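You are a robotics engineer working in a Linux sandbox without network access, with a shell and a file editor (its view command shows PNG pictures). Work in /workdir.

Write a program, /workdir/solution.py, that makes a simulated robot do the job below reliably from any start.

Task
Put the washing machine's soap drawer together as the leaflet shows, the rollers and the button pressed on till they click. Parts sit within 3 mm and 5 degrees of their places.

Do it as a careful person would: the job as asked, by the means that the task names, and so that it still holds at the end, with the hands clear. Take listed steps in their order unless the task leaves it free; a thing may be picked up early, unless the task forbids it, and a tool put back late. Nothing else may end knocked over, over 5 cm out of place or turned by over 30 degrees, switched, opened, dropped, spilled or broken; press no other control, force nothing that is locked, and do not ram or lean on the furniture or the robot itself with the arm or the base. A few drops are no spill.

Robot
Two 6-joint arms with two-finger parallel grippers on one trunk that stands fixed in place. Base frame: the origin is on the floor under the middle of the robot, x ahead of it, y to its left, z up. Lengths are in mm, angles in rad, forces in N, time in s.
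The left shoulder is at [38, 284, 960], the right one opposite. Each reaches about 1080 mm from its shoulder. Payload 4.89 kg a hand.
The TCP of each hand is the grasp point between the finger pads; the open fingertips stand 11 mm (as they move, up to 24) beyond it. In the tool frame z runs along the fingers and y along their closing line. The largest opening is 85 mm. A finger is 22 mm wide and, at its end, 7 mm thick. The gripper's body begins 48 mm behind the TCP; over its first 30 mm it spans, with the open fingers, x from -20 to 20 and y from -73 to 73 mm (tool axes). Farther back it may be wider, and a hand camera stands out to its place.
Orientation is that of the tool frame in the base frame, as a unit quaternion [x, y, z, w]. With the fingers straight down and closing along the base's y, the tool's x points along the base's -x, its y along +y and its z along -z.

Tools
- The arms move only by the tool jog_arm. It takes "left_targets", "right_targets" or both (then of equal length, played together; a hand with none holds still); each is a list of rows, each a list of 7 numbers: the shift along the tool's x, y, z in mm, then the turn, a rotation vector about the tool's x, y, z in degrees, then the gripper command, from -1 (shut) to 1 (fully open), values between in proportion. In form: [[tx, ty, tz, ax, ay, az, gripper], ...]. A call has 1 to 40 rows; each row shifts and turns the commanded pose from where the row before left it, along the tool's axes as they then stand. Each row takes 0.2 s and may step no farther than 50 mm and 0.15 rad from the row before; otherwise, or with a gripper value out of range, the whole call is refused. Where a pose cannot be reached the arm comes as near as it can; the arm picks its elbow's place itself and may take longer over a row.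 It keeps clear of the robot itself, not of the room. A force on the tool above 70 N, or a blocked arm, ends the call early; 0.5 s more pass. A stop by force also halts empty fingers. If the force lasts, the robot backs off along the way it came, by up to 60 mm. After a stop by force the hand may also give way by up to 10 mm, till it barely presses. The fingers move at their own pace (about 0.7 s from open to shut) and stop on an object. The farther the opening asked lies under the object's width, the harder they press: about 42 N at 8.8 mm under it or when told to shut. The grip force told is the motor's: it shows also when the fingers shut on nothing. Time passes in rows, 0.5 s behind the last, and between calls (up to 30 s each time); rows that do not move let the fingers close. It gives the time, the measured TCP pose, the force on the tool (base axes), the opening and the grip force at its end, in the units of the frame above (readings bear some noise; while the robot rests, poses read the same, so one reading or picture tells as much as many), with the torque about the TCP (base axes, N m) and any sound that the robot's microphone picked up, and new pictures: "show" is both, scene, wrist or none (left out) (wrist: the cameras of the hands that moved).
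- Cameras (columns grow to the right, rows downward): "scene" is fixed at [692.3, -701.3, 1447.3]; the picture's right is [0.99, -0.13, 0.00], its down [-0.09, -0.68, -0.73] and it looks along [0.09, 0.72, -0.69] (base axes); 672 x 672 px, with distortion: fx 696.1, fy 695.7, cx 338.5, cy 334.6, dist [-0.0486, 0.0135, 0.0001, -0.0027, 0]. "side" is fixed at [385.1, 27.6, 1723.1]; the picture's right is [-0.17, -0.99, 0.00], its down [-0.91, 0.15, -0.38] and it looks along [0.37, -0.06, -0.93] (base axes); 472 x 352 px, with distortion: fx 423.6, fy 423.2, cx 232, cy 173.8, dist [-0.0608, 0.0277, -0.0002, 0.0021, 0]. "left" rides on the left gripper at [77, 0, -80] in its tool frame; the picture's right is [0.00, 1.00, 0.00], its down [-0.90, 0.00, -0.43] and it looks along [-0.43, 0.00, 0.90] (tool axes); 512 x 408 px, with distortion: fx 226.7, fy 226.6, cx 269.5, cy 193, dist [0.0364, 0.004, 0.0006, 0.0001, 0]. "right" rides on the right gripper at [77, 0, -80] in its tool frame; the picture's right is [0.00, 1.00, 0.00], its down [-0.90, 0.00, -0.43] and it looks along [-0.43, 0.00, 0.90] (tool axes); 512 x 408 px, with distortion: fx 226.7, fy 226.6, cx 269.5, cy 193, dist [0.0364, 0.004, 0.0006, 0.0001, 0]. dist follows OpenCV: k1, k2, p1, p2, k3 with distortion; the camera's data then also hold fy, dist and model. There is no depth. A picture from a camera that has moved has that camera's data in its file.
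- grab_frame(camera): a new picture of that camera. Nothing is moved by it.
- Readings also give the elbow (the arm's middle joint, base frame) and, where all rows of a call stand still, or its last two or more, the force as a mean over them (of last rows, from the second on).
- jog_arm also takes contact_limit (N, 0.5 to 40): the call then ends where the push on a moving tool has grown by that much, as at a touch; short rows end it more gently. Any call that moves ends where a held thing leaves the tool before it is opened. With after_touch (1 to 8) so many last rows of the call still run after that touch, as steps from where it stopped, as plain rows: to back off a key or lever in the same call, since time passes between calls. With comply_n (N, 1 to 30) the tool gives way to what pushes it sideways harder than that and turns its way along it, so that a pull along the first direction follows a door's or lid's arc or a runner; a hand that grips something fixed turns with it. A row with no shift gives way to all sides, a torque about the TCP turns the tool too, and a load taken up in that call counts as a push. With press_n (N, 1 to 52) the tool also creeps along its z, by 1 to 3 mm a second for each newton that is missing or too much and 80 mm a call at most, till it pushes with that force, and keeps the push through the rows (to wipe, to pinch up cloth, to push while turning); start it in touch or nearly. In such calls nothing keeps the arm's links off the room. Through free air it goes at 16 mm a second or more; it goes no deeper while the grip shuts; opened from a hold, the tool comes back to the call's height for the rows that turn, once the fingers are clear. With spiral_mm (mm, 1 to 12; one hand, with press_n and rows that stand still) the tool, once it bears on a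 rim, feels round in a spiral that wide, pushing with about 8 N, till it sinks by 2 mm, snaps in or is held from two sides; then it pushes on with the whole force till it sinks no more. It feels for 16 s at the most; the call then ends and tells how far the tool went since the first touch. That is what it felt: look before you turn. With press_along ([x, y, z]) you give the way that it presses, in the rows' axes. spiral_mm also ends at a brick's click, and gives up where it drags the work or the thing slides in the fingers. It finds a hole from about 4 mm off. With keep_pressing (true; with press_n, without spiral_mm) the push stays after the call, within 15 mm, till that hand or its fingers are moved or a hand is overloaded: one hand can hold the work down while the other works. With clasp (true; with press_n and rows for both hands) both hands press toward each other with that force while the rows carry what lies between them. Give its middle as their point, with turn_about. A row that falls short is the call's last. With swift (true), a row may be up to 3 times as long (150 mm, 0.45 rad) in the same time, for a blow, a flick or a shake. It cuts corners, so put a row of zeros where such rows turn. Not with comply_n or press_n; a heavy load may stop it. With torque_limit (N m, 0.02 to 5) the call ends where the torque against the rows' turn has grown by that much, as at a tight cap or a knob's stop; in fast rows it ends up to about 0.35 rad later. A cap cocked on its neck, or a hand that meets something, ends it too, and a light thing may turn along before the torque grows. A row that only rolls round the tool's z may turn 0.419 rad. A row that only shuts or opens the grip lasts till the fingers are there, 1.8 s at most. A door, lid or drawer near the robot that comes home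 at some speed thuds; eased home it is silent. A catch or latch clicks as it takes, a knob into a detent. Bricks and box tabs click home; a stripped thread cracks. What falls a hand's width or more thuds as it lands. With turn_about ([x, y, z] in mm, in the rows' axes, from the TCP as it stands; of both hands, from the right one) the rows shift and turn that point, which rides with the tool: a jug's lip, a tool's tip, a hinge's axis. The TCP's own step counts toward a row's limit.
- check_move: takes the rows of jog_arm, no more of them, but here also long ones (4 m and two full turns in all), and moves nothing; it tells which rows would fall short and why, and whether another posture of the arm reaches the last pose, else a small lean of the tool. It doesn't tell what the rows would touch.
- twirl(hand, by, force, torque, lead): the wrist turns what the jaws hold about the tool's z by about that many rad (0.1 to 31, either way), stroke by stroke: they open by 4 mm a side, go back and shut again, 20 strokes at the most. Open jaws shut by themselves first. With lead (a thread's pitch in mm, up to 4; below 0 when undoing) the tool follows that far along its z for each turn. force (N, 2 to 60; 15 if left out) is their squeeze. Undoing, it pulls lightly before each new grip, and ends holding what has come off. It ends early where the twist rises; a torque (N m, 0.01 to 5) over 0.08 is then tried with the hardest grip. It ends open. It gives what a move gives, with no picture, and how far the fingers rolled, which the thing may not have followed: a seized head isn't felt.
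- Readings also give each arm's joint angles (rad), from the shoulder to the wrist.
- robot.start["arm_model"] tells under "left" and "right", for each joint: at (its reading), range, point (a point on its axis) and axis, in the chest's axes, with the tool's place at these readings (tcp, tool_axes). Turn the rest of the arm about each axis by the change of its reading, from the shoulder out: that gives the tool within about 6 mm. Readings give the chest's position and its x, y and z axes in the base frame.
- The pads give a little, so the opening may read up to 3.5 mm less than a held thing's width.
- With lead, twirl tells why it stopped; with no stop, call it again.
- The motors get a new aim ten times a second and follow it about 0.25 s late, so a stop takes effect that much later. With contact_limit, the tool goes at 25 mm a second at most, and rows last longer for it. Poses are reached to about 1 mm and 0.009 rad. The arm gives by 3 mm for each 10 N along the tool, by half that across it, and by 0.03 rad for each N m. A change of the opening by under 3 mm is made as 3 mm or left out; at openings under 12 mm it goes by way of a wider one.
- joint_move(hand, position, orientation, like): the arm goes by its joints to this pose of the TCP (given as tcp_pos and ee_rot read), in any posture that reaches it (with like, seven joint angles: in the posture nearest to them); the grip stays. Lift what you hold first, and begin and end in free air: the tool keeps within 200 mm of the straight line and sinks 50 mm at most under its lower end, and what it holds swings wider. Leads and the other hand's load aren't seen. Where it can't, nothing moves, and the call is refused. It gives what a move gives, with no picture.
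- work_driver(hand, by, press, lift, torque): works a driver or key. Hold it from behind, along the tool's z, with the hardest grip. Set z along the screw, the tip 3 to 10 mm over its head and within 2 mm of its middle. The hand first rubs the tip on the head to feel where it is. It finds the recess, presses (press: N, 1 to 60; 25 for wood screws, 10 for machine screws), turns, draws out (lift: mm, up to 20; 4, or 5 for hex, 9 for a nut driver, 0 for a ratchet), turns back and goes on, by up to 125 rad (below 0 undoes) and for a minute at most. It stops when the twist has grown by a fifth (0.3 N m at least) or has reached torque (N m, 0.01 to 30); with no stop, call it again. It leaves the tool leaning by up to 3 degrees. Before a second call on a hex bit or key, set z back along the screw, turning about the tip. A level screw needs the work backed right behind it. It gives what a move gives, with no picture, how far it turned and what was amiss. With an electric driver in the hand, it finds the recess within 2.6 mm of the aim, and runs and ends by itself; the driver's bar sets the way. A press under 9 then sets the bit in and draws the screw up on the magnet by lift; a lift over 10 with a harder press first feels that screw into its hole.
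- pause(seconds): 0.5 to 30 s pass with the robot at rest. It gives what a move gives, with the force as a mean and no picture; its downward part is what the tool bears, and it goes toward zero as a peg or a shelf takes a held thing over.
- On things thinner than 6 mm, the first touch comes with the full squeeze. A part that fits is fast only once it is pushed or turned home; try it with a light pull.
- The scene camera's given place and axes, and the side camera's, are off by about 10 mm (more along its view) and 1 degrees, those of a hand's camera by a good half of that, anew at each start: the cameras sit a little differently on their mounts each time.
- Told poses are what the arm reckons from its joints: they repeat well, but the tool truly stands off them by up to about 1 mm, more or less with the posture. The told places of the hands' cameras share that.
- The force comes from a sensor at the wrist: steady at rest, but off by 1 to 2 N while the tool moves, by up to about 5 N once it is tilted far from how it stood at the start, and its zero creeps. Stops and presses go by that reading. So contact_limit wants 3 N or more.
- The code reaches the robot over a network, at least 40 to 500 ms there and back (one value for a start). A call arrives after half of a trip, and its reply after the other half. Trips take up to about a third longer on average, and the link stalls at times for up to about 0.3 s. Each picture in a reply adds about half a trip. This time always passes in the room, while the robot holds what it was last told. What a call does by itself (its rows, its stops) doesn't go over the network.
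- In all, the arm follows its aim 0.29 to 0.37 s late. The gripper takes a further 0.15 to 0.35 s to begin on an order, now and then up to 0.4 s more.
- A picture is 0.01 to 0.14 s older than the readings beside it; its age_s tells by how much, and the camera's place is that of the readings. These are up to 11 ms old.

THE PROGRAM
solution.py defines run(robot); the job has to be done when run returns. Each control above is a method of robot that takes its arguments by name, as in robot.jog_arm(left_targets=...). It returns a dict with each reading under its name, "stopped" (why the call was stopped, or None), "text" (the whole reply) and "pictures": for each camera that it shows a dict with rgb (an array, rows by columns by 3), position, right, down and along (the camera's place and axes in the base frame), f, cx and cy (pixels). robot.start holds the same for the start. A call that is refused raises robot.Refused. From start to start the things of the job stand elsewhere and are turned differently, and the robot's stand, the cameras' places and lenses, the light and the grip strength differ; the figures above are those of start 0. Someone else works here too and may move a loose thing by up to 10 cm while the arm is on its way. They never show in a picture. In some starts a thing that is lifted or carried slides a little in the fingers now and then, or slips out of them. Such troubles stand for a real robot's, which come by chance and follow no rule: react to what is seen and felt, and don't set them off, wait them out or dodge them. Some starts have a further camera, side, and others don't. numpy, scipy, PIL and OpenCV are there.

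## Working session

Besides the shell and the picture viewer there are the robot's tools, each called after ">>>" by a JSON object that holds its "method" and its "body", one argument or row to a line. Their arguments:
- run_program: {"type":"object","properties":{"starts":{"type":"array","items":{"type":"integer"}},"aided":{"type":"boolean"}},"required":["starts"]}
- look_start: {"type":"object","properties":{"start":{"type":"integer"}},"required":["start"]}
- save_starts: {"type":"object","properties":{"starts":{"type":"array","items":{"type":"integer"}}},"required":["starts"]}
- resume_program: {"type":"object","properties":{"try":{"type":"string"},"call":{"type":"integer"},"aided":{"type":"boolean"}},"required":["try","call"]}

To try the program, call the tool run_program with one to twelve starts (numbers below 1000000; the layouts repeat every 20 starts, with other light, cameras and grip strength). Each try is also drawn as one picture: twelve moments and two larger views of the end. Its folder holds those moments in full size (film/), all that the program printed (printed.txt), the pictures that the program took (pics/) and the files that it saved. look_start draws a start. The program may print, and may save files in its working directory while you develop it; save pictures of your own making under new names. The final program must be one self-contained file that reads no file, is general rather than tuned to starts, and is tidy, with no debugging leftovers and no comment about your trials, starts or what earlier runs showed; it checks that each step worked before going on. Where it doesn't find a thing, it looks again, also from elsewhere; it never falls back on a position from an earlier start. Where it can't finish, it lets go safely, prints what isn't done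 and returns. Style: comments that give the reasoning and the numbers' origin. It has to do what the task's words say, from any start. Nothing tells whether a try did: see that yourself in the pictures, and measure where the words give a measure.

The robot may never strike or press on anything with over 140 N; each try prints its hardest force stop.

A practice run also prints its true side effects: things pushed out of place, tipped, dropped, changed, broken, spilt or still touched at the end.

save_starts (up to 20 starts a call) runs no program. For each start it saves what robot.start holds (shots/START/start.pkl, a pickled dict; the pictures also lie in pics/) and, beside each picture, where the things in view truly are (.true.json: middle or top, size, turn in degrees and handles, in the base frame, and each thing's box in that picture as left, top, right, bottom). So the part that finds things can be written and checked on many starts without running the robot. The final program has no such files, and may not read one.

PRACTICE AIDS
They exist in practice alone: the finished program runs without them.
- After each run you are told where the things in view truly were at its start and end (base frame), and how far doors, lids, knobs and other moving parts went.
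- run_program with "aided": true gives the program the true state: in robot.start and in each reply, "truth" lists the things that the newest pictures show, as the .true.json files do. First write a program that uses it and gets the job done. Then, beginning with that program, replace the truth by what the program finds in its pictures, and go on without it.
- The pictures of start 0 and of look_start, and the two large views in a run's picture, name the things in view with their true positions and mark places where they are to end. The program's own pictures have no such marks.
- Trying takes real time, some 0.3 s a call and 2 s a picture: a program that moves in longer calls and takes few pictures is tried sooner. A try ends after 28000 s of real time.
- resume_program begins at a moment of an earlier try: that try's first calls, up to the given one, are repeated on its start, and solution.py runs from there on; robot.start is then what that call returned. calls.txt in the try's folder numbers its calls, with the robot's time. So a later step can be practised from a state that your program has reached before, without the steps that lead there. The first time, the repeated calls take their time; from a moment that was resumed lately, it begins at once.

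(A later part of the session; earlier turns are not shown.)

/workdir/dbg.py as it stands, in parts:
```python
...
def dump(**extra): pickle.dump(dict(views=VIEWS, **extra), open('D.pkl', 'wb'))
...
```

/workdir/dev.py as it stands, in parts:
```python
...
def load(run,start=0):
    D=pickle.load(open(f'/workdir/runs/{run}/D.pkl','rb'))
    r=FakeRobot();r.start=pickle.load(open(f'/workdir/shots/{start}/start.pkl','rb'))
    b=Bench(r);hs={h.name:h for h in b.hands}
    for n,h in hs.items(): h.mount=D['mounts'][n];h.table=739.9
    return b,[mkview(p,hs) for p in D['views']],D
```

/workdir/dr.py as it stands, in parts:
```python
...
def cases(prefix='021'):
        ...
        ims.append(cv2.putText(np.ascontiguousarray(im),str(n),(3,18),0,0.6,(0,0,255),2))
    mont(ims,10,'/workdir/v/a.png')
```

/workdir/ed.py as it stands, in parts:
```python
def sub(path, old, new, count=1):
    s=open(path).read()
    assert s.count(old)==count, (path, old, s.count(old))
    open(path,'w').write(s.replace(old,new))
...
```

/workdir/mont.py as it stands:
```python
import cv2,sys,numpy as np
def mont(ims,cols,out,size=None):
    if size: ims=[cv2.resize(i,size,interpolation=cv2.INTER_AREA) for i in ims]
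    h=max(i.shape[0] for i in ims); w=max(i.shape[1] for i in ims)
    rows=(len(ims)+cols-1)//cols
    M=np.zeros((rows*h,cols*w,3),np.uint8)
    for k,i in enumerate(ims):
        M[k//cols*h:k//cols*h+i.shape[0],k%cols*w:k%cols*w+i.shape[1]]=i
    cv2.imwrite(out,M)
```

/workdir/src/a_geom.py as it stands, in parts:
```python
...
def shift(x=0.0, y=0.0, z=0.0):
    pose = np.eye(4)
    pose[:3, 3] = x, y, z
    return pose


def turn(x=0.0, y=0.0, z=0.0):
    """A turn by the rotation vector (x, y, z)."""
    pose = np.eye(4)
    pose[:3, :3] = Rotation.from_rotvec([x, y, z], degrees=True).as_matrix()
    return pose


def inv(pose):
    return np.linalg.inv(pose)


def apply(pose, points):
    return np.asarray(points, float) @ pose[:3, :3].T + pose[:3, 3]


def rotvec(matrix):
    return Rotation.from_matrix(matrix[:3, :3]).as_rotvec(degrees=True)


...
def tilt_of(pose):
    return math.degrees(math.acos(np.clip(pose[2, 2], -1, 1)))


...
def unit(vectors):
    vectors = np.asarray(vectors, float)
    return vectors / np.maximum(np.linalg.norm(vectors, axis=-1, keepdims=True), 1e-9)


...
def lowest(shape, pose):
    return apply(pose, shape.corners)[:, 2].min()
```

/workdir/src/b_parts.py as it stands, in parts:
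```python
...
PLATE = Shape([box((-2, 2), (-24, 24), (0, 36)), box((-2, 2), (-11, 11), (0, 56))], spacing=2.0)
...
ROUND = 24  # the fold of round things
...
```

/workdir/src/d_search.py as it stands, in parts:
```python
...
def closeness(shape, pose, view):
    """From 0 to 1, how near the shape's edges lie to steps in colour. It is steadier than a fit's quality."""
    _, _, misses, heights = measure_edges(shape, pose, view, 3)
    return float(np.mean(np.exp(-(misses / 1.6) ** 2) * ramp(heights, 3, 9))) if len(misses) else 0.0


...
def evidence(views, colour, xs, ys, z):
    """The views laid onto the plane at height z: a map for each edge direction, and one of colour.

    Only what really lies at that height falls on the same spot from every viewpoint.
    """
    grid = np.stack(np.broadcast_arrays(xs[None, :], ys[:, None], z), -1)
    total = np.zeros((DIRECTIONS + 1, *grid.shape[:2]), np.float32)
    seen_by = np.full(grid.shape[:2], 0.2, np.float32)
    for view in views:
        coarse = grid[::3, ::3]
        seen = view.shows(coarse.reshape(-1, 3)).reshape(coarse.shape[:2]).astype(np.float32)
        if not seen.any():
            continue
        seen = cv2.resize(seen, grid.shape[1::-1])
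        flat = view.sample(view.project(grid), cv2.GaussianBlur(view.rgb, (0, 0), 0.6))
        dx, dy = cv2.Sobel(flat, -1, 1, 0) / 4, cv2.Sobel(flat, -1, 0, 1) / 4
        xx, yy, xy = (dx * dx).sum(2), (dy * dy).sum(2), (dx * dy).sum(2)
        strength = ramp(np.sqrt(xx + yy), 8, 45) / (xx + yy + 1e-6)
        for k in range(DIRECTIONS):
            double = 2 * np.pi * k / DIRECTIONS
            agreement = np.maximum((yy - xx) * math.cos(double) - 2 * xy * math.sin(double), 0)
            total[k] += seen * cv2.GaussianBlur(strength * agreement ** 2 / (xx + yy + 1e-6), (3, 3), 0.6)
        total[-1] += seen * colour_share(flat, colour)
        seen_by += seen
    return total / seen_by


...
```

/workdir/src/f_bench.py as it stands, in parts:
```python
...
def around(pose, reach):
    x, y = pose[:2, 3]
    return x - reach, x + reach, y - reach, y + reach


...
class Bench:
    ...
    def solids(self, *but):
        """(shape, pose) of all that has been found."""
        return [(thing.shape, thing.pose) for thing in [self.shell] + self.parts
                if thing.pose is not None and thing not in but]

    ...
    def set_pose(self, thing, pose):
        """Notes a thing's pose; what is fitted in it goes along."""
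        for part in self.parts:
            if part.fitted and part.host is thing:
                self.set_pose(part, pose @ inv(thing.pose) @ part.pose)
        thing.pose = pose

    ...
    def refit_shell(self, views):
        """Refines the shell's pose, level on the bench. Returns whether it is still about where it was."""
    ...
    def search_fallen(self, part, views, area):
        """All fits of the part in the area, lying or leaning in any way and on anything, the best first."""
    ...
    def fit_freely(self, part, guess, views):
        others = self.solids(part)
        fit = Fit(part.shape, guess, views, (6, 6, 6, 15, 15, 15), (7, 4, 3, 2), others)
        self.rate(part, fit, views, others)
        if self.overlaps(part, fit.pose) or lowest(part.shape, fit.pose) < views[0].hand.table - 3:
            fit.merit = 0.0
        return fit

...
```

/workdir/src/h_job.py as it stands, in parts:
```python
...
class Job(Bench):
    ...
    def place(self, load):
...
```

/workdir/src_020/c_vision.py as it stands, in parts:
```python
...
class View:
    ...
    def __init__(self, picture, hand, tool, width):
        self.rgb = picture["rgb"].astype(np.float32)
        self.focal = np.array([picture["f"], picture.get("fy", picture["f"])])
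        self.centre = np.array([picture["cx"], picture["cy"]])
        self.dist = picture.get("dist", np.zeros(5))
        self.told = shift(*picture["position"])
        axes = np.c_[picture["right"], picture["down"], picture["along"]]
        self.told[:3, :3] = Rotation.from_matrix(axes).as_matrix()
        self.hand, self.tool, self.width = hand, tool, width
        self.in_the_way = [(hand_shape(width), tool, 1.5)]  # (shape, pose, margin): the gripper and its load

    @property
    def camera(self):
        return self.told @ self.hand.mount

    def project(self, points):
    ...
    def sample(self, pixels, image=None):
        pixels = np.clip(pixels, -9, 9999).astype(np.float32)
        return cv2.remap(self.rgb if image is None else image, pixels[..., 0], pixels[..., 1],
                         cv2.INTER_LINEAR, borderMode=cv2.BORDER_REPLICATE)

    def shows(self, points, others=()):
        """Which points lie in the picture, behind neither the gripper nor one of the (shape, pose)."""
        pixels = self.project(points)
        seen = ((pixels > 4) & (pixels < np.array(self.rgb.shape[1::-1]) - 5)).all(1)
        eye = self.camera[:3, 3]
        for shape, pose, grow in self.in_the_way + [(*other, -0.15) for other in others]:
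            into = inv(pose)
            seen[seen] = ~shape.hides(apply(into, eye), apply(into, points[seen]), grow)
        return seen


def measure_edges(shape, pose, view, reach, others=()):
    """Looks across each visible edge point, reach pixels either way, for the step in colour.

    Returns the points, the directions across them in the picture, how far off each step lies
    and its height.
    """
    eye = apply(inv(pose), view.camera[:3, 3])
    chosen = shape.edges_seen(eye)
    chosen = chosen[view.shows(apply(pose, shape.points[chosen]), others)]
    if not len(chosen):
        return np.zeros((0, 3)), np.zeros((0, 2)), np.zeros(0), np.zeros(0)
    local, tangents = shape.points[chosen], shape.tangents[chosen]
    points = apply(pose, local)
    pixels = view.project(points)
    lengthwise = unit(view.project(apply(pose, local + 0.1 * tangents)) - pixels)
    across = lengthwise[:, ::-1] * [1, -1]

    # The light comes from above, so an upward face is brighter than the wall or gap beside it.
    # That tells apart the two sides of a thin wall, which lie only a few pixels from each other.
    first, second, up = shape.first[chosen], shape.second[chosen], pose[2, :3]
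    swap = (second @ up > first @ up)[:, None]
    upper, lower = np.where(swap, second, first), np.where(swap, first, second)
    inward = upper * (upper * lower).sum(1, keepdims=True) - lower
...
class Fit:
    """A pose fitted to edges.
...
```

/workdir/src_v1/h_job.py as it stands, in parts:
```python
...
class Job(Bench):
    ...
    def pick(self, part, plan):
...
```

```bash
cd /workdir && cat > /tmp/e7.py <<'E'
from ed import *
C='src/c_vision.py';V='src/d_search.py';F='src/f_bench.py'
sub(C,'''the gripper and its load
''','''the gripper and its load
        self.range = np.full(self.rgb.shape[:2], 3000, np.float32)
        self.explained = np.zeros(self.rgb.shape[:2], np.float32)
''')
sub(C,'''        eye = self.camera[:3, 3]
        for shape, pose, grow''','''        seen[seen] = self.explained[tuple(pixels[seen].round().astype(int).T[::-1])] == 0
        eye = self.camera[:3, 3]
        for shape, pose, grow''')
sub(C,'''        return seen

''','''        return seen

    def explain(self, solids):
        """Casts the picture's rays at these (shape, pose), to note what they hide and where their edges show."""
        pixels = np.indices(self.range.shape[::-1], np.float32).T
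        lens = np.c_[np.diag(np.r_[self.focal, 1])[:, :2], np.r_[self.centre, 1]]
        rays = cv2.undistortPoints(pixels.reshape(-1, 1, 2), lens, np.array(self.dist))[:, 0]
        rays = unit(np.c_[rays, np.ones(len(rays))]) @ self.camera[:3, :3].T
        ranges, normals = np.full(len(rays), 3000.0), np.zeros_like(rays)
        for shape, pose in solids:
            eye, local = apply(inv(pose), self.camera[:3, 3]), rays @ pose[:3, :3]
            near = np.flatnonzero(np.linalg.norm(np.cross(local, shape.middle - eye), axis=1) < shape.radius)
            for planes in shape.planes:
                slope = local[near] @ planes[:, :3].T + 1e-9
                crossing = -(planes[:, :3] @ eye + planes[:, 3]) / slope
                enters = np.where(slope < 0, crossing, 0)
                hit = enters.max(1) < np.minimum(np.where(slope > 0, crossing, np.inf).min(1), ranges[near])
                ranges[near[hit]] = enters[hit].max(1)
                normals[near[hit]] = planes[enters[hit].argmax(1), :3] @ pose[:3, :3].T
        self.range = ranges.reshape(self.range.shape).astype(np.float32)
        bends = cv2.morphologyEx(normals.reshape(self.rgb.shape), cv2.MORPH_GRADIENT, np.ones((3, 3))).max(2) > 0.6
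        steps = np.abs(cv2.Laplacian(self.range, -1)) > 4
        self.explained = cv2.dilate((bends | steps).astype(np.float32), cv2.getStructuringElement(cv2.MORPH_CROSS, (3, 3)))

''')
sub(V,'''        coarse = grid[::3, ::3]
        seen = view.shows(coarse.reshape(-1, 3)).reshape(coarse.shape[:2]).astype(np.float32)
        if not seen.any():
            continue
        seen = cv2.resize(seen, grid.shape[1::-1])
        flat = view.sample(view.project(grid), cv2.GaussianBlur(view.rgb, (0, 0), 0.6))
''','''        coarse = grid[::3, ::3]
        seen = view.shows(coarse.reshape(-1, 3)).reshape(coarse.shape[:2]).astype(np.float32)
        if not seen.any():
            continue
        pixels = view.project(grid)
        seen = cv2.resize(seen, grid.shape[1::-1])
        seen *= np.linalg.norm(grid - view.camera[:3, 3], axis=2) < view.sample(pixels, view.range) + 3
        flat = view.sample(pixels, cv2.GaussianBlur(view.rgb, (0, 0), 0.6))
''')
sub(V,'''8, 45) / (xx + yy + 1e-6)''','''8, 45) / (xx + yy + 1e-6) * (1 - view.sample(pixels, view.explained))''')
# the explained edges belong to the edge measurement only
sub(C,'''        seen[seen] = self.explained[tuple(pixels[seen].round().astype(int).T[::-1])] == 0
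''','')
sub(C,'''    chosen = chosen[view.shows(apply(pose, shape.points[chosen]), others)]
''','''    chosen = chosen[view.shows(apply(pose, shape.points[chosen]), others)]
    chosen = chosen[~view.explained[tuple(view.project(apply(pose, shape.points[chosen])).round().astype(int).T[::-1])].astype(bool)]
''')
E
PYTHONPATH=. python3 /tmp/e7.py && cat > t19.py <<'E'
from dr import *
want=list(map(int,sys.argv[1:]));ims=[]
for n,(run,b,part,views,d,t) in enumerate(cases()):
    if n not in want: continue
    for v in views[1:3]:
        t0=time.time();v.explain(b.solids(part)+b.trays+b.holders);print(time.time()-t0)
        im=v.rgb[:,:,::-1].copy();im[v.explained>0]=im[v.explained>0]*0.6+np.array([0,0,100])
        q=v.project(np.array([t['centre']],float))[0];cv2.circle(im,(int(q[0]),int(q[1])),30,(0,255,255),1)
        ims.append(cv2.putText(np.ascontiguousarray(im[::-1,::-1].astype(np.uint8)),str(n),(3,18),0,0.6,(0,0,255),2))
mont(ims,4,'/workdir/v/a.png')
E
python3 t19.py 3 5 10 14 20 30 32 44
```

```text
0.9438414573669434
0.8132305145263672
0.516747236251831
0.9010779857635498
0.9807877540588379
0.8116819858551025
0.611475944519043
0.4477503299713135
0.7738516330718994
0.6923060417175293
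0.8231363296508789
0.7626724243164062
0.5722017288208008
0.622260570526123
0.833021879196167
0.8031506538391113
```

View /workdir/v/a.png

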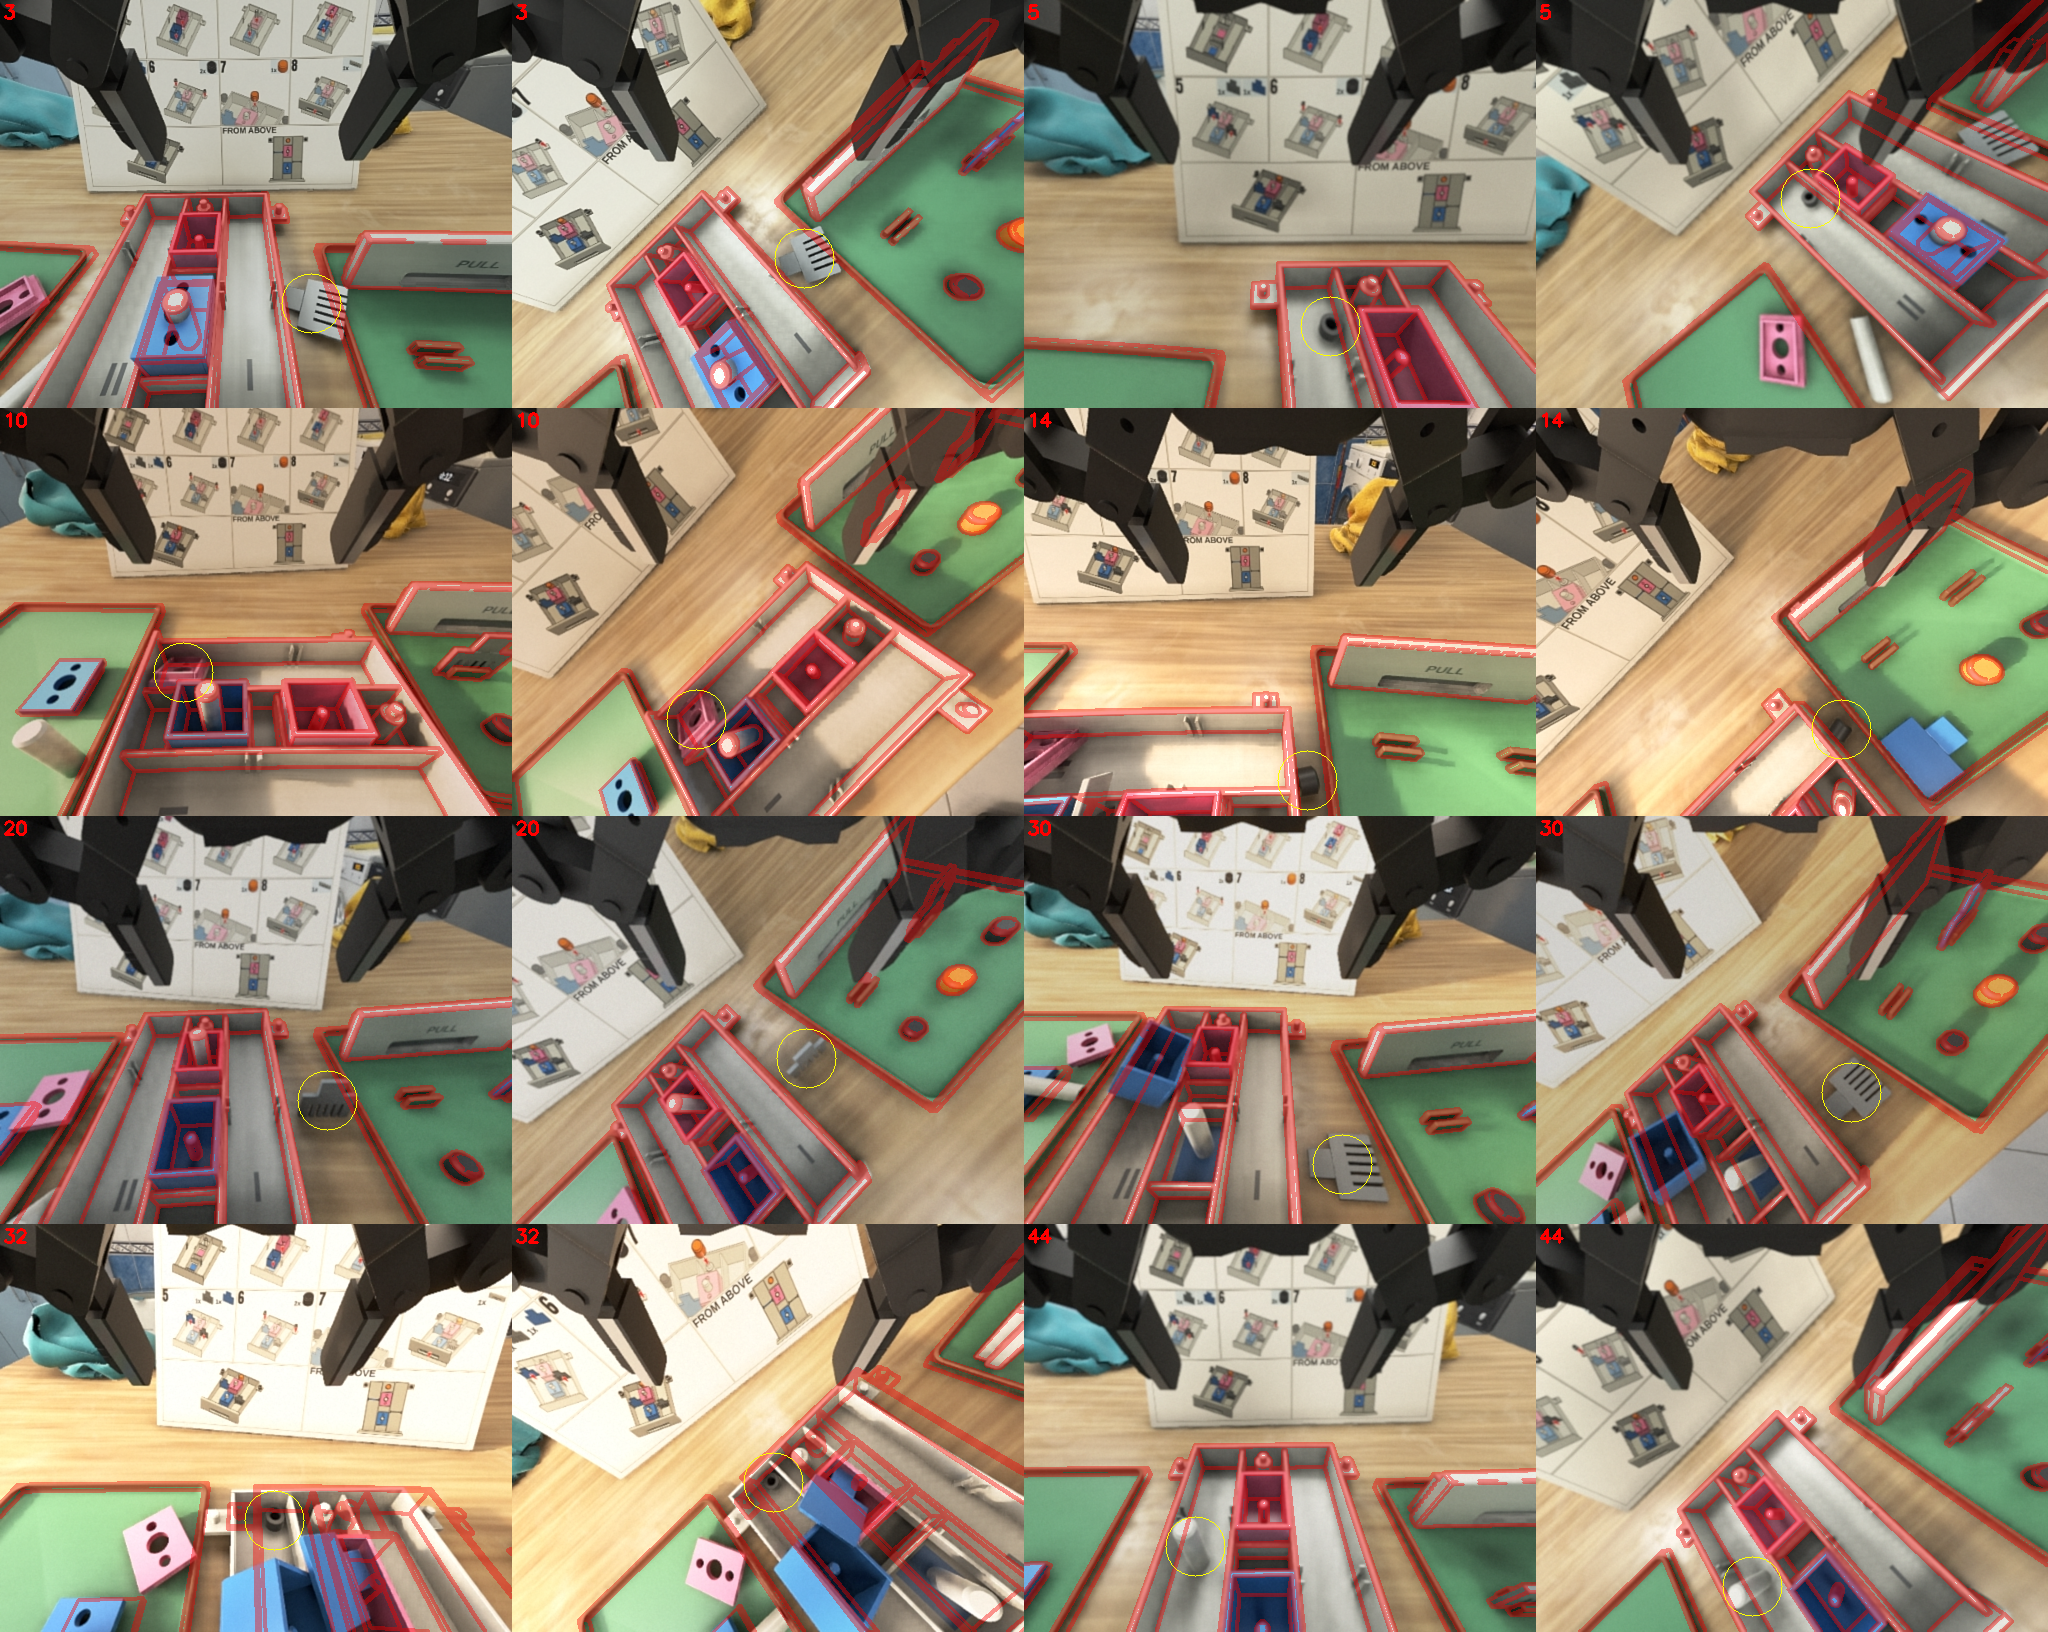

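```bash
cd /workdir && cat > t20.py <<'E'
# oracle poses for the drop set, and cached cases
from dr import *
mod=int(sys.argv[1]);rem=int(sys.argv[2]);out={}
for n,(run,b,part,views,d,t) in enumerate(cases()):
    if n%mod!=rem or t is None or t['centre'][2]<700: continue
    c=np.array(t['centre'],float);sh=part.shape;fits=[]
    tilt=t['tilt']
    spins=[0] if tilt<6 or tilt>174 or part.fold==ROUND else np.arange(0,360/part.fold,22.5)
    yaws=[0] if part.fold==ROUND and (tilt<6 or tilt>174) else range(0,360,12)
    G=[shift(*c)@turn(z=y)@turn(y=tilt)@turn(z=s)@shift(*-sh.middle) for y in yaws for s in spins]
    G=[g for g in G if lowest(sh,g)>d['table']-4] or G
    G.sort(key=lambda g:-sum(closeness(sh,g,v) for v in views))
    fits=[Fit(sh,g,views,(2,2,2,8,8,8),(5,3,2),b.solids(part)) for g in G[:10]]
    f=max(fits,key=lambda f:f.quality);out[n]=(f.pose,f.quality,f.count)
    print(n,part.name,'%.2f %d'%(f.quality,f.count),'%.1f %.0f'%(np.linalg.norm(apply(f.pose,sh.middle)-c),tilt_of(f.pose)-tilt),flush=True)
pickle.dump(out,open('/tmp/orc%d.pkl'%rem,'wb'))
E
export OMP_NUM_THREADS=1 OPENBLAS_NUM_THREADS=1; (timeout 570 python3 t20.py 2 0 > /tmp/o0 2>&1 &  timeout 570 python3 t20.py 2 1 > /tmp/o1 2>&1; wait); cat /tmp/o0 /tmp/o1 | sort -n | paste - - - 
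```

```text
0 tube in the pink insert 0.90 213 1.3 -1	1 pink cover 0.87 877 0.7 -0	2 blue cover 0.86 576 0.8 0
3 comb 0.90 526 1.1 0	4 flap 0.92 530 0.9 0	5 left roller 0.77 299 1.1 -2
6 right roller 0.96 300 0.6 1	7 button 0.84 98 0.6 1	8 panel 0.95 621 0.3 0
9 tube in the pink insert 0.77 404 1.4 1	10 pink cover 0.77 1029 1.6 1	11 blue cover 0.82 1204 1.2 -2
12 comb 0.83 434 0.7 1	13 flap 0.89 438 0.4 0	14 left roller 0.70 238 1.0 5
16 button 0.74 335 1.0 2	17 panel 0.82 515 5.2 -8	18 tube in the blue insert 0.81 362 0.7 -0
19 pink cover 0.85 592 1.0 -1	20 comb 0.86 533 1.1 1	21 flap 0.85 655 1.3 0
22 left roller 0.76 281 0.8 3	23 right roller 0.62 326 0.8 3	24 button 0.91 228 0.5 -2
25 panel 0.72 1057 0.3 0	26 blue insert 0.90 1614 0.7 1	27 tube in the pink insert 0.88 356 0.9 -0
28 tube in the blue insert 0.71 473 0.6 0	29 pink cover 0.91 748 1.0 -0	30 comb 0.85 601 0.3 -1
31 flap 0.91 629 1.1 1	32 left roller 0.84 279 0.9 -2	33 right roller 0.78 309 0.4 4
34 button 0.83 138 0.6 -2	36 tube in the blue insert 0.80 463 0.8 0	37 pink cover 0.88 758 1.0 0
38 blue cover 0.93 627 0.3 -1	39 comb 0.90 630 2.1 1	40 flap 0.90 29 1.0 -2
41 left roller 0.91 149 0.4 -2	42 button 0.72 184 1.1 1	44 tube in the pink insert 0.66 400 1.7 1
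45 pink cover 0.82 809 1.3 -0	46 blue cover 0.95 443 0.8 0	47 comb 0.81 698 1.3 1
48 flap 0.84 269 1.0 0	49 left roller 0.77 225 0.6 -1	50 right roller 0.85 315 0.7 2
51 button 0.70 184 1.1 2	52 panel 0.56 454 3.0 -8	53 pink insert 0.90 448 0.6 -0
54 blue insert 0.99 1138 1.1 0	55 tube in the pink insert 0.84 508 1.0 -0	56 pink cover 0.97 561 0.9 -1
57 blue cover 0.83 1108 1.2 -3	58 comb 0.85 481 0.9 0	59 flap 0.86 340 1.0 6
60 left roller 0.95 292 1.0 1	61 button 0.74 170 1.3 1	62 panel 0.68 1148 1.9 2
63 tube in the pink insert 0.79 482 0.7 0	64 pink cover 0.89 654 1.2 0	65 blue cover 0.86 812 0.6 -0
66 comb 0.84 409 1.4 1	67 flap 0.91 612 0.8 -1	68 right roller 0.69 180 0.7 8
69 button 0.77 311 1.3 3	70 panel 0.78 950 0.2 0	
```

```bash
cd /workdir && python3 - <<'E'
import pickle
o={}
for i in (0,1): o.update(pickle.load(open(f'/tmp/orc{i}.pkl','rb')))
pickle.dump(o,open('ORC.pkl','wb'))
E
cat > dr2.py <<'E'
from dr import *
ORC=pickle.load(open('/workdir/ORC.pkl','rb'))
def cases2(pick=lambda n:True):
    prev={};last=None
    for n,(run,b,part,views,d,t) in enumerate(cases()):
        if run!=last: prev={};last=run
        for k,p in prev.items(): b.parts[k].pose=p
        pose=ORC[n][0] if n in ORC else None
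        if pose is not None: prev[d['k']]=pose
        if not pick(n): continue
        if not b.refit_shell(views):
            fits=[f for f in map(b.sight_shell,views) if f]
            if fits: b.set_pose(b.shell,max(fits,key=lambda f:f.quality).pose);b.refit_shell(views)
        yield n,b,part,views,d,pose
def perr(part,a,b):
    ax=lambda p:p[:3,2]
    ang=np.degrees(np.arccos(np.clip(ax(a)@ax(b),-1,1))) if part.fold==ROUND else min(np.linalg.norm(rotvec(a@l@inv(b))) for l in part.turns)
    return np.linalg.norm(apply(a,part.shape.middle)-apply(b,part.shape.middle)),ang
E
cat > t18.py <<'E'
from dr2 import *
mod=int(sys.argv[1]);rem=int(sys.argv[2]);only=list(map(int,sys.argv[3:]))
_c=candidates;G=[]
def candidates(*a,**k):
    t0=time.time();G[:]=_c(*a,**k);G.append(time.time()-t0);return G[:-1]
for n,b,part,views,d,pose in cases2(lambda n:n%mod==rem and (not only or n in only)):
    t0=time.time();near=d['near'].copy()
    if pose is not None:
        off=apply(pose,part.shape.middle)[:2]-near[:2,3];near[:2,3]+=off-np.clip(off,-100,100)
    for v in views: v.explain(b.solids(part)+b.trays+b.holders)
    fits=b.search_fallen(part,views,around(near,130))
    dt='%.0f/%.0fs'%(G.pop(),time.time()-t0)
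    if not fits: print(n,part.name[:12],'none');continue
    if pose is None: print(n,part.name[:12],'GONE best %.2f'%fits[0].merit,dt,flush=True);continue
    es=[perr(part,f.pose,pose) for f in fits];ok=[e[0]<3 and e[1]<12 for e in es]
    right=max([f.merit for f,o in zip(fits,ok) if o],default=0);wrong=max([f.merit for f,o in zip(fits,ok) if not o],default=0)
    far=max([f.merit for f,e in zip(fits,es) if e[0]>25],default=0)
    ge=[perr(part,g,pose) for g in G];place=[i for i,e in enumerate(ge) if e[0]<15];good=[i for i,e in enumerate(ge) if e[0]<8 and e[1]<30]
    o=b.fit_freely(part,pose,views)
    print(n,part.name[:12],'OK ' if ok[0] and right>0 else 'BAD','tilt %.0f'%tilt_of(pose),'err %.1f %.0f'%es[0],'right %.2f wrong %.2f far %.2f'%(right,wrong,far),'oracle %.2f q %.2f c %.2f n %d'%(o.merit,o.quality,o.colour,o.count),'place',place[:1],'good',good[:1],dt,flush=True)
E
cat > p2.sh <<'E'
#!/bin/bash
export OMP_NUM_THREADS=1 OPENBLAS_NUM_THREADS=1; s=$1; shift
python3 $s 2 0 "$@" > /tmp/o0 2>&1 &  python3 $s 2 1 "$@" > /tmp/o1 2>&1; wait; cat /tmp/o0 /tmp/o1 | sort -n
E
chmod +x p2.sh; ./p2.sh t18.py 0 1 2 3 4 5 9 10 11 12 14 15 18 20 23 25 27 28 29 30 31 32 33 34 35 39 41 42 44
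```

```text
                     ~~~~~^^
                     ~~~~~^^
    dt='%.0f/%.0fs'%(G.pop(),time.time()-t0)
    dt='%.0f/%.0fs'%(G.pop(),time.time()-t0)
  File "/workdir/t18.py", line 12, in <module>
  File "/workdir/t18.py", line 12, in <module>
IndexError: pop from empty list
IndexError: pop from empty list
Traceback (most recent call last):
Traceback (most recent call last):
```

```bash
cd /workdir && sed -i 's/^for n,b,part/import dev;dev.candidates=candidates\nfor n,b,part/' t18.py && ./p2.sh t18.py 0 1 2 3 4 5 9 10 11 12 14 15 18 20 23 25 27 28 29 30 31 32 33 34 35 39 41 42 44
```

```text
0 tube in the  OK  tilt 89 err 0.2 0 right 0.76 wrong 0.70 far 0.17 oracle 0.73 q 0.89 c 0.97 n 169 place [0] good [1] 4/18s
1 pink cover BAD tilt 172 err 5.8 179 right 0.88 wrong 0.90 far 0.40 oracle 0.87 q 0.87 c 0.93 n 801 place [0] good [4] 18/40s
2 blue cover BAD tilt 0 err 14.3 1 right 0.00 wrong 0.34 far 0.00 oracle 0.00 q 0.98 c 0.95 n 151 place [0] good [0] 18/39s
3 comb BAD tilt 102 err 101.2 105 right 0.00 wrong 0.38 far 0.38 oracle 0.76 q 0.92 c 0.99 n 391 place [] good [] 15/29s
4 flap OK  tilt 90 err 0.0 0 right 0.93 wrong 0.55 far 0.42 oracle 0.93 q 0.93 c 0.99 n 507 place [0] good [0] 14/34s
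5 left roller OK  tilt 178 err 0.5 1 right 0.62 wrong 0.55 far 0.55 oracle 0.60 q 0.81 c 0.95 n 234 place [8] good [9] 3/18s
9 tube in the  OK  tilt 1 err 0.2 0 right 0.75 wrong 0.69 far 0.21 oracle 0.74 q 0.82 c 0.67 n 350 place [0] good [] 4/23s
10 pink cover OK  tilt 147 err 0.1 0 right 0.78 wrong 0.62 far 0.00 oracle 0.77 q 0.77 c 0.95 n 784 place [0] good [1] 18/43s
11 blue cover BAD tilt 178 err 5.7 179 right 0.82 wrong 0.88 far 0.33 oracle 0.81 q 0.81 c 0.85 n 1204 place [0] good [0] 19/45s
12 comb BAD tilt 67 err 196.1 168 right 0.00 wrong 0.48 far 0.48 oracle 0.66 q 0.88 c 0.70 n 197 place [] good [] 17/31s
14 left roller BAD tilt 95 err 1.6 104 right 0.00 wrong 0.48 far 0.31 oracle 0.65 q 0.74 c 0.93 n 212 place [0] good [] 3/19s
15 right roller GONE best 0.59 3/17s
18 tube in the  OK  tilt 36 err 0.1 0 right 0.59 wrong 0.53 far 0.25 oracle 0.58 q 0.86 c 1.00 n 256 place [0] good [1] 3/21s
20 comb OK  tilt 1 err 0.1 0 right 0.76 wrong 0.52 far 0.25 oracle 0.75 q 0.84 c 0.97 n 438 place [0] good [0] 14/34s
23 right roller BAD tilt 3 err 206.3 101 right 0.52 wrong 0.58 far 0.58 oracle 0.50 q 0.64 c 1.00 n 272 place [8] good [9] 3/20s
25 panel OK  tilt 90 err 0.0 0 right 0.55 wrong 0.35 far 0.21 oracle 0.55 q 0.72 c 1.00 n 1057 place [1] good [8] 14/41s
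27 tube in the  OK  tilt 90 err 0.3 0 right 0.78 wrong 0.74 far 0.33 oracle 0.77 q 0.86 c 0.95 n 317 place [0] good [0] 4/22s
28 tube in the  OK  tilt 0 err 0.3 0 right 0.62 wrong 0.29 far 0.29 oracle 0.59 q 0.74 c 0.94 n 362 place [0] good [0] 4/21s
29 pink cover OK  tilt 2 err 0.0 0 right 0.94 wrong 0.50 far 0.30 oracle 0.94 q 0.94 c 0.79 n 678 place [0] good [0] 18/40s
30 comb OK  tilt 89 err 0.2 1 right 0.86 wrong 0.43 far 0.43 oracle 0.86 q 0.87 c 0.96 n 573 place [0] good [0] 15/33s
31 flap BAD tilt 142 err 167.8 17 right 0.00 wrong 0.49 far 0.49 oracle 0.83 q 0.92 c 0.83 n 299 place [] good [] 16/35s
32 left roller BAD tilt 178 err 114.6 99 right 0.00 wrong 0.67 far 0.67 oracle 0.00 q 0.60 c 0.95 n 234 place [16] good [18] 3/16s
33 right roller BAD tilt 94 err 1.5 85 right 0.00 wrong 0.68 far 0.23 oracle 0.74 q 0.74 c 0.55 n 302 place [0] good [] 3/19s
34 button OK  tilt 178 err 0.5 3 right 0.88 wrong 0.53 far 0.00 oracle 0.87 q 0.96 c 0.93 n 182 place [0] good [0] 3/20s
35 panel GONE best 0.31 14/34s
39 comb BAD tilt 91 err 215.5 106 right 0.00 wrong 0.37 far 0.37 oracle 0.00 q 0.91 c 0.91 n 515 place [] good [] 16/28s
41 left roller OK  tilt 178 err 0.0 0 right 0.91 wrong 0.58 far 0.36 oracle 0.88 q 0.91 c 0.98 n 149 place [0] good [0] 3/16s
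42 button BAD tilt 1 err 2.1 180 right 0.75 wrong 0.79 far 0.31 oracle 0.73 q 0.73 c 0.91 n 184 place [0] good [0] 3/18s
44 tube in the  OK  tilt 1 err 0.2 0 right 0.41 wrong 0.31 far 0.17 oracle 0.38 q 0.69 c 0.98 n 352 place [8] good [10] 4/21s
```

```bash
cd /workdir && cat > t21.py <<'E'
from dr2 import *
import dev
want=list(map(int,sys.argv[1:]));ims=[]
_c=candidates;G=[]
def candidates(*a,**k):
    G[:]=_c(*a,**k);raise StopIteration
dev.candidates=candidates
for n,b,part,views,d,pose in cases2(lambda n:n in want):
    near=d['near'].copy();off=apply(pose,part.shape.middle)[:2]-near[:2,3];near[:2,3]+=off-np.clip(off,-100,100)
    for v in views: v.explain(b.solids(part)+b.trays+b.holders)
    try: b.search_fallen(part,views,around(near,130))
    except StopIteration: pass
    for v in views:
        im=v.rgb[:,:,::-1].astype(np.uint8).copy()
        for k,g in enumerate(G[::8]+[pose]):
            q=v.project(apply(g,part.shape.points))
            for a in q.round().astype(int): cv2.circle(im,tuple(a.tolist()),0,[(0,0,255),(0,128,255),(255,0,255),(255,0,0),(0,255,0)][k],-1)
        ims.append(cv2.putText(np.ascontiguousarray(im[::-1,::-1]),str(n),(3,18),0,0.6,(0,0,255),2))
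mont(ims,4,'/workdir/v/a.png')
E
python3 t21.py 3 12 31 39
```

```text
(no output)
```

View /workdir/v/a.png

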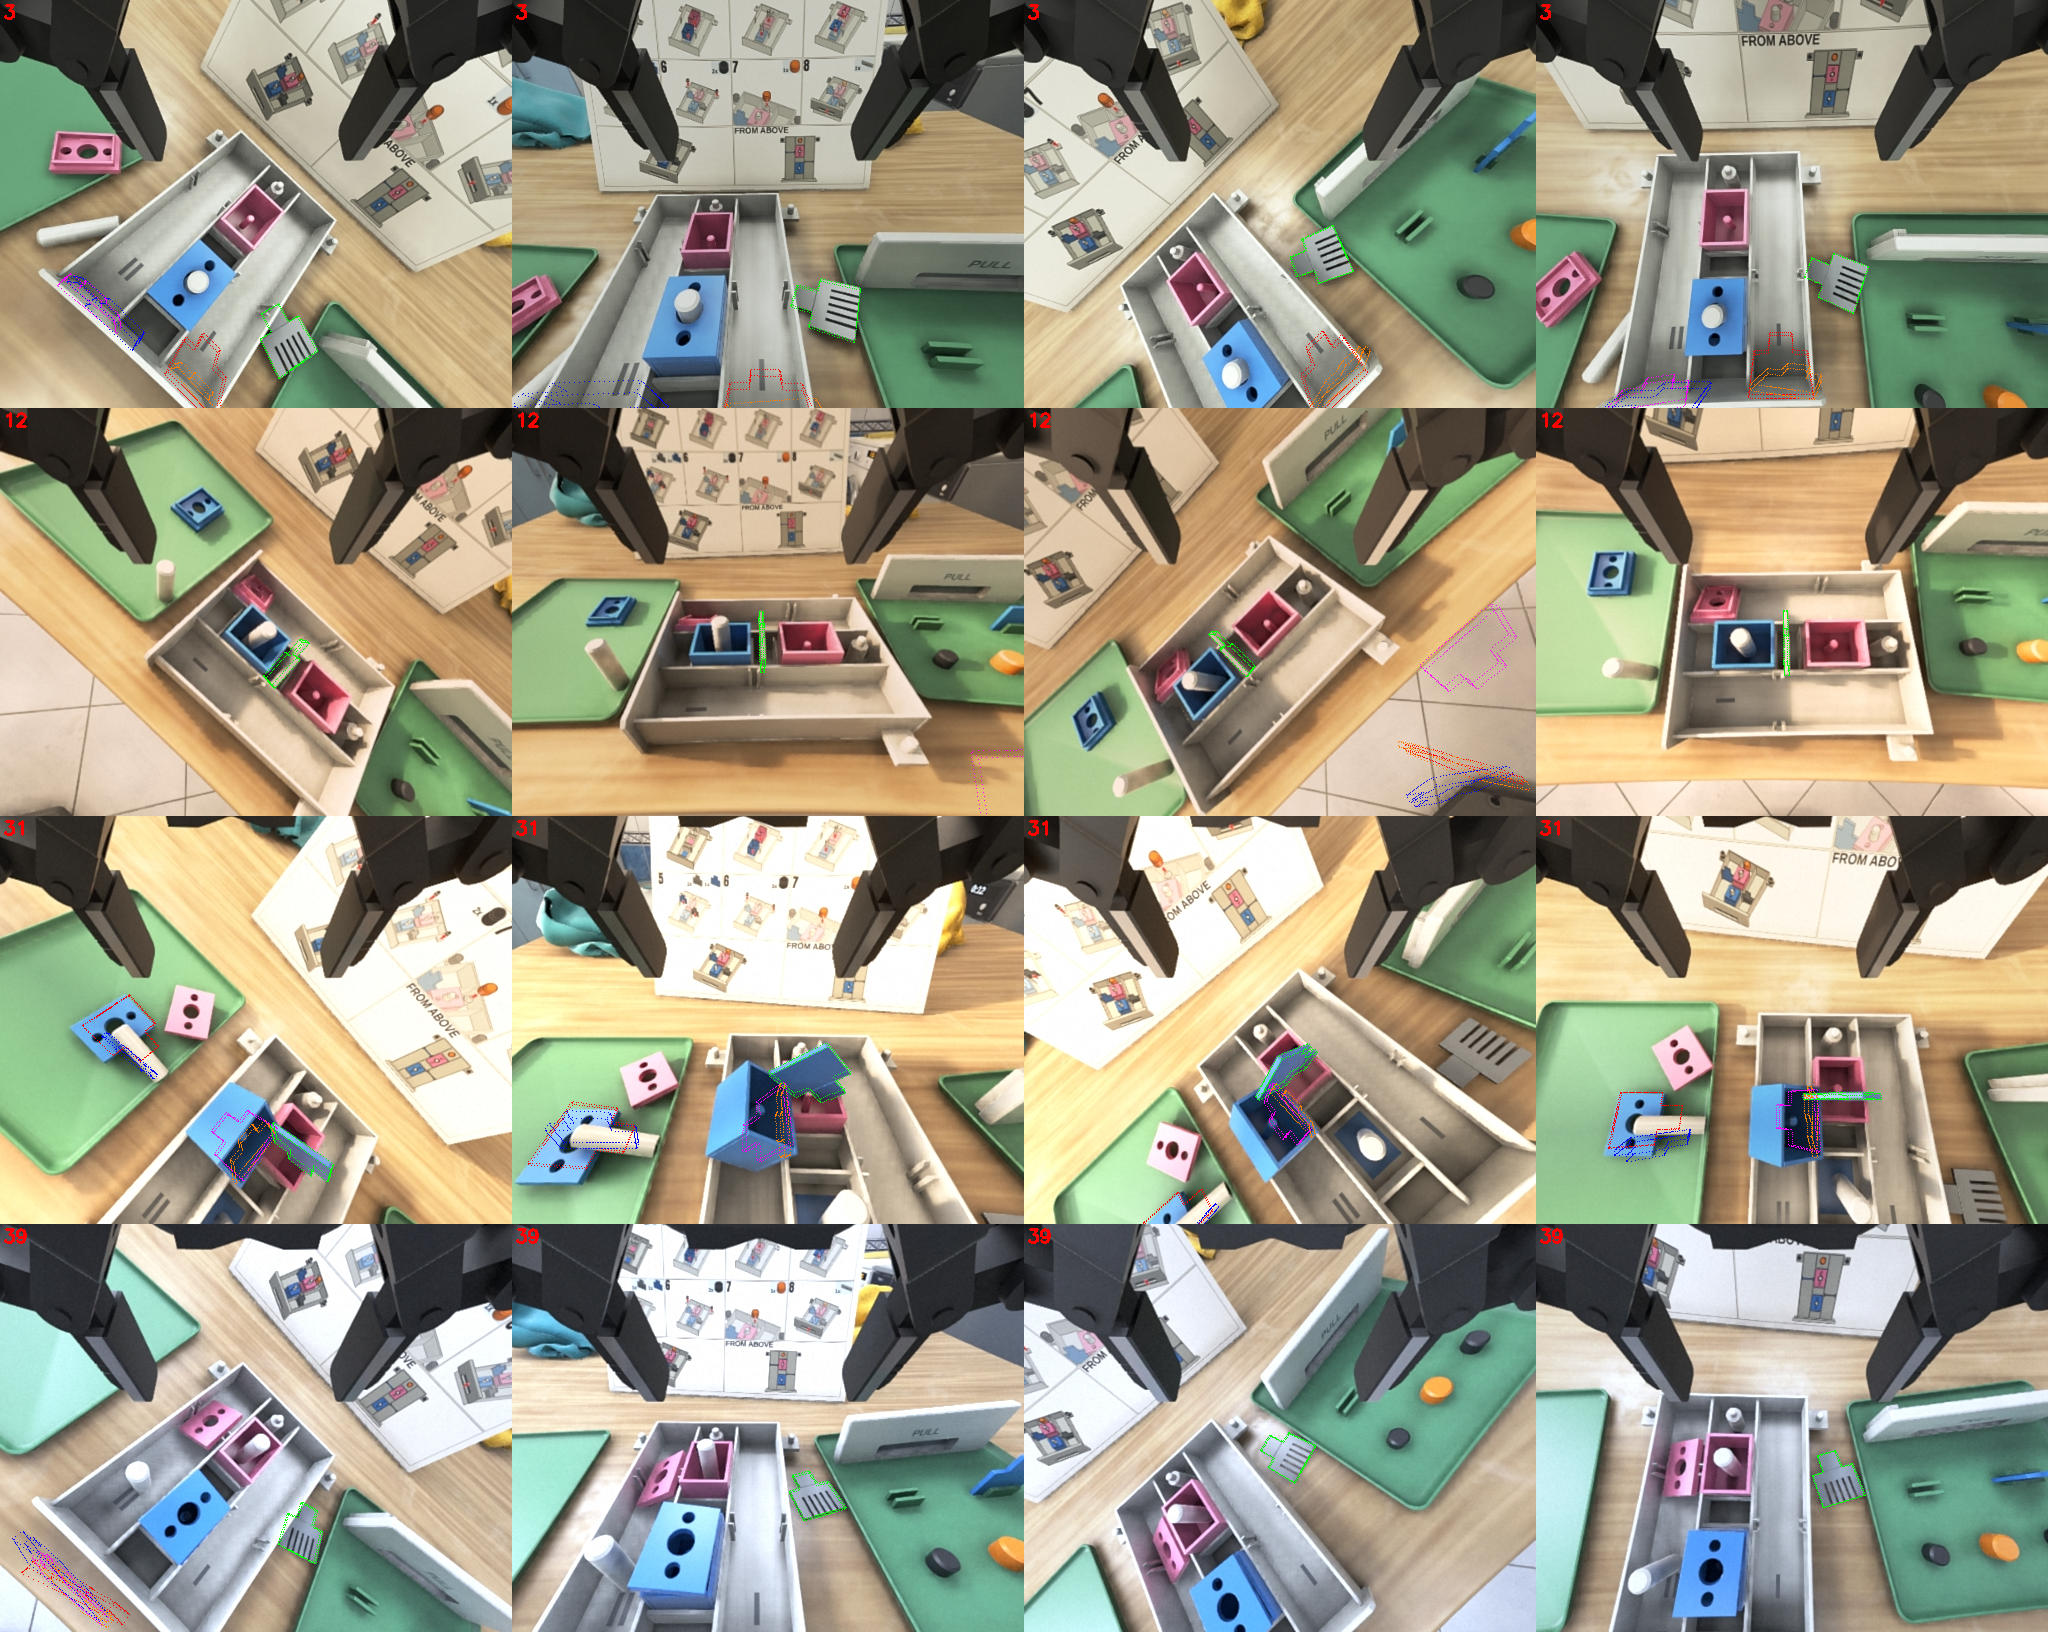

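```bash
cd /workdir && cat > t22.py <<'E'
from dr2 import *
ims=[]
for n,b,part,views,d,pose in cases2(lambda n:n in (30,39,3,24,41,5,34,11,1,60,6,7)):
    g=np.arange(-32,32,0.125)
    if part.shape is PLATE:
        sx=2*np.sign(pose[2,0]);P=np.stack(np.broadcast_arrays(sx,g[None,:],28+g[:,None]),-1)
    else:
        z=0 if pose[2,2]<0 else part.shape.corners[:,2].max()
        P=np.stack(np.broadcast_arrays(g[None,:],g[:,None],z),-1)
    W=apply(pose,P)
    im=np.mean([v.sample(v.project(W)) for v in views if v.shows(apply(pose,part.shape.middle[None]))[0]],0)
    im=(255*(im/im.max())**0.7)[:,:,::-1].astype(np.uint8).copy()
    for k in range(-30,31,5):
        c=int((k+32)*8);cv2.line(im,(c,0),(c,10+10*(k%10==0)),(0,0,255));cv2.line(im,(0,c),(10+10*(k%10==0),c),(0,0,255))
    if part.shape is not PLATE: cv2.circle(im,(256,256),36,(0,255,0),1)
    ims.append(cv2.putText(im,str(n),(30,50),0,1,(0,0,255),2))
mont(ims,4,'/workdir/v/a.png')
E
python3 t22.py
```

```text
(no output)
```

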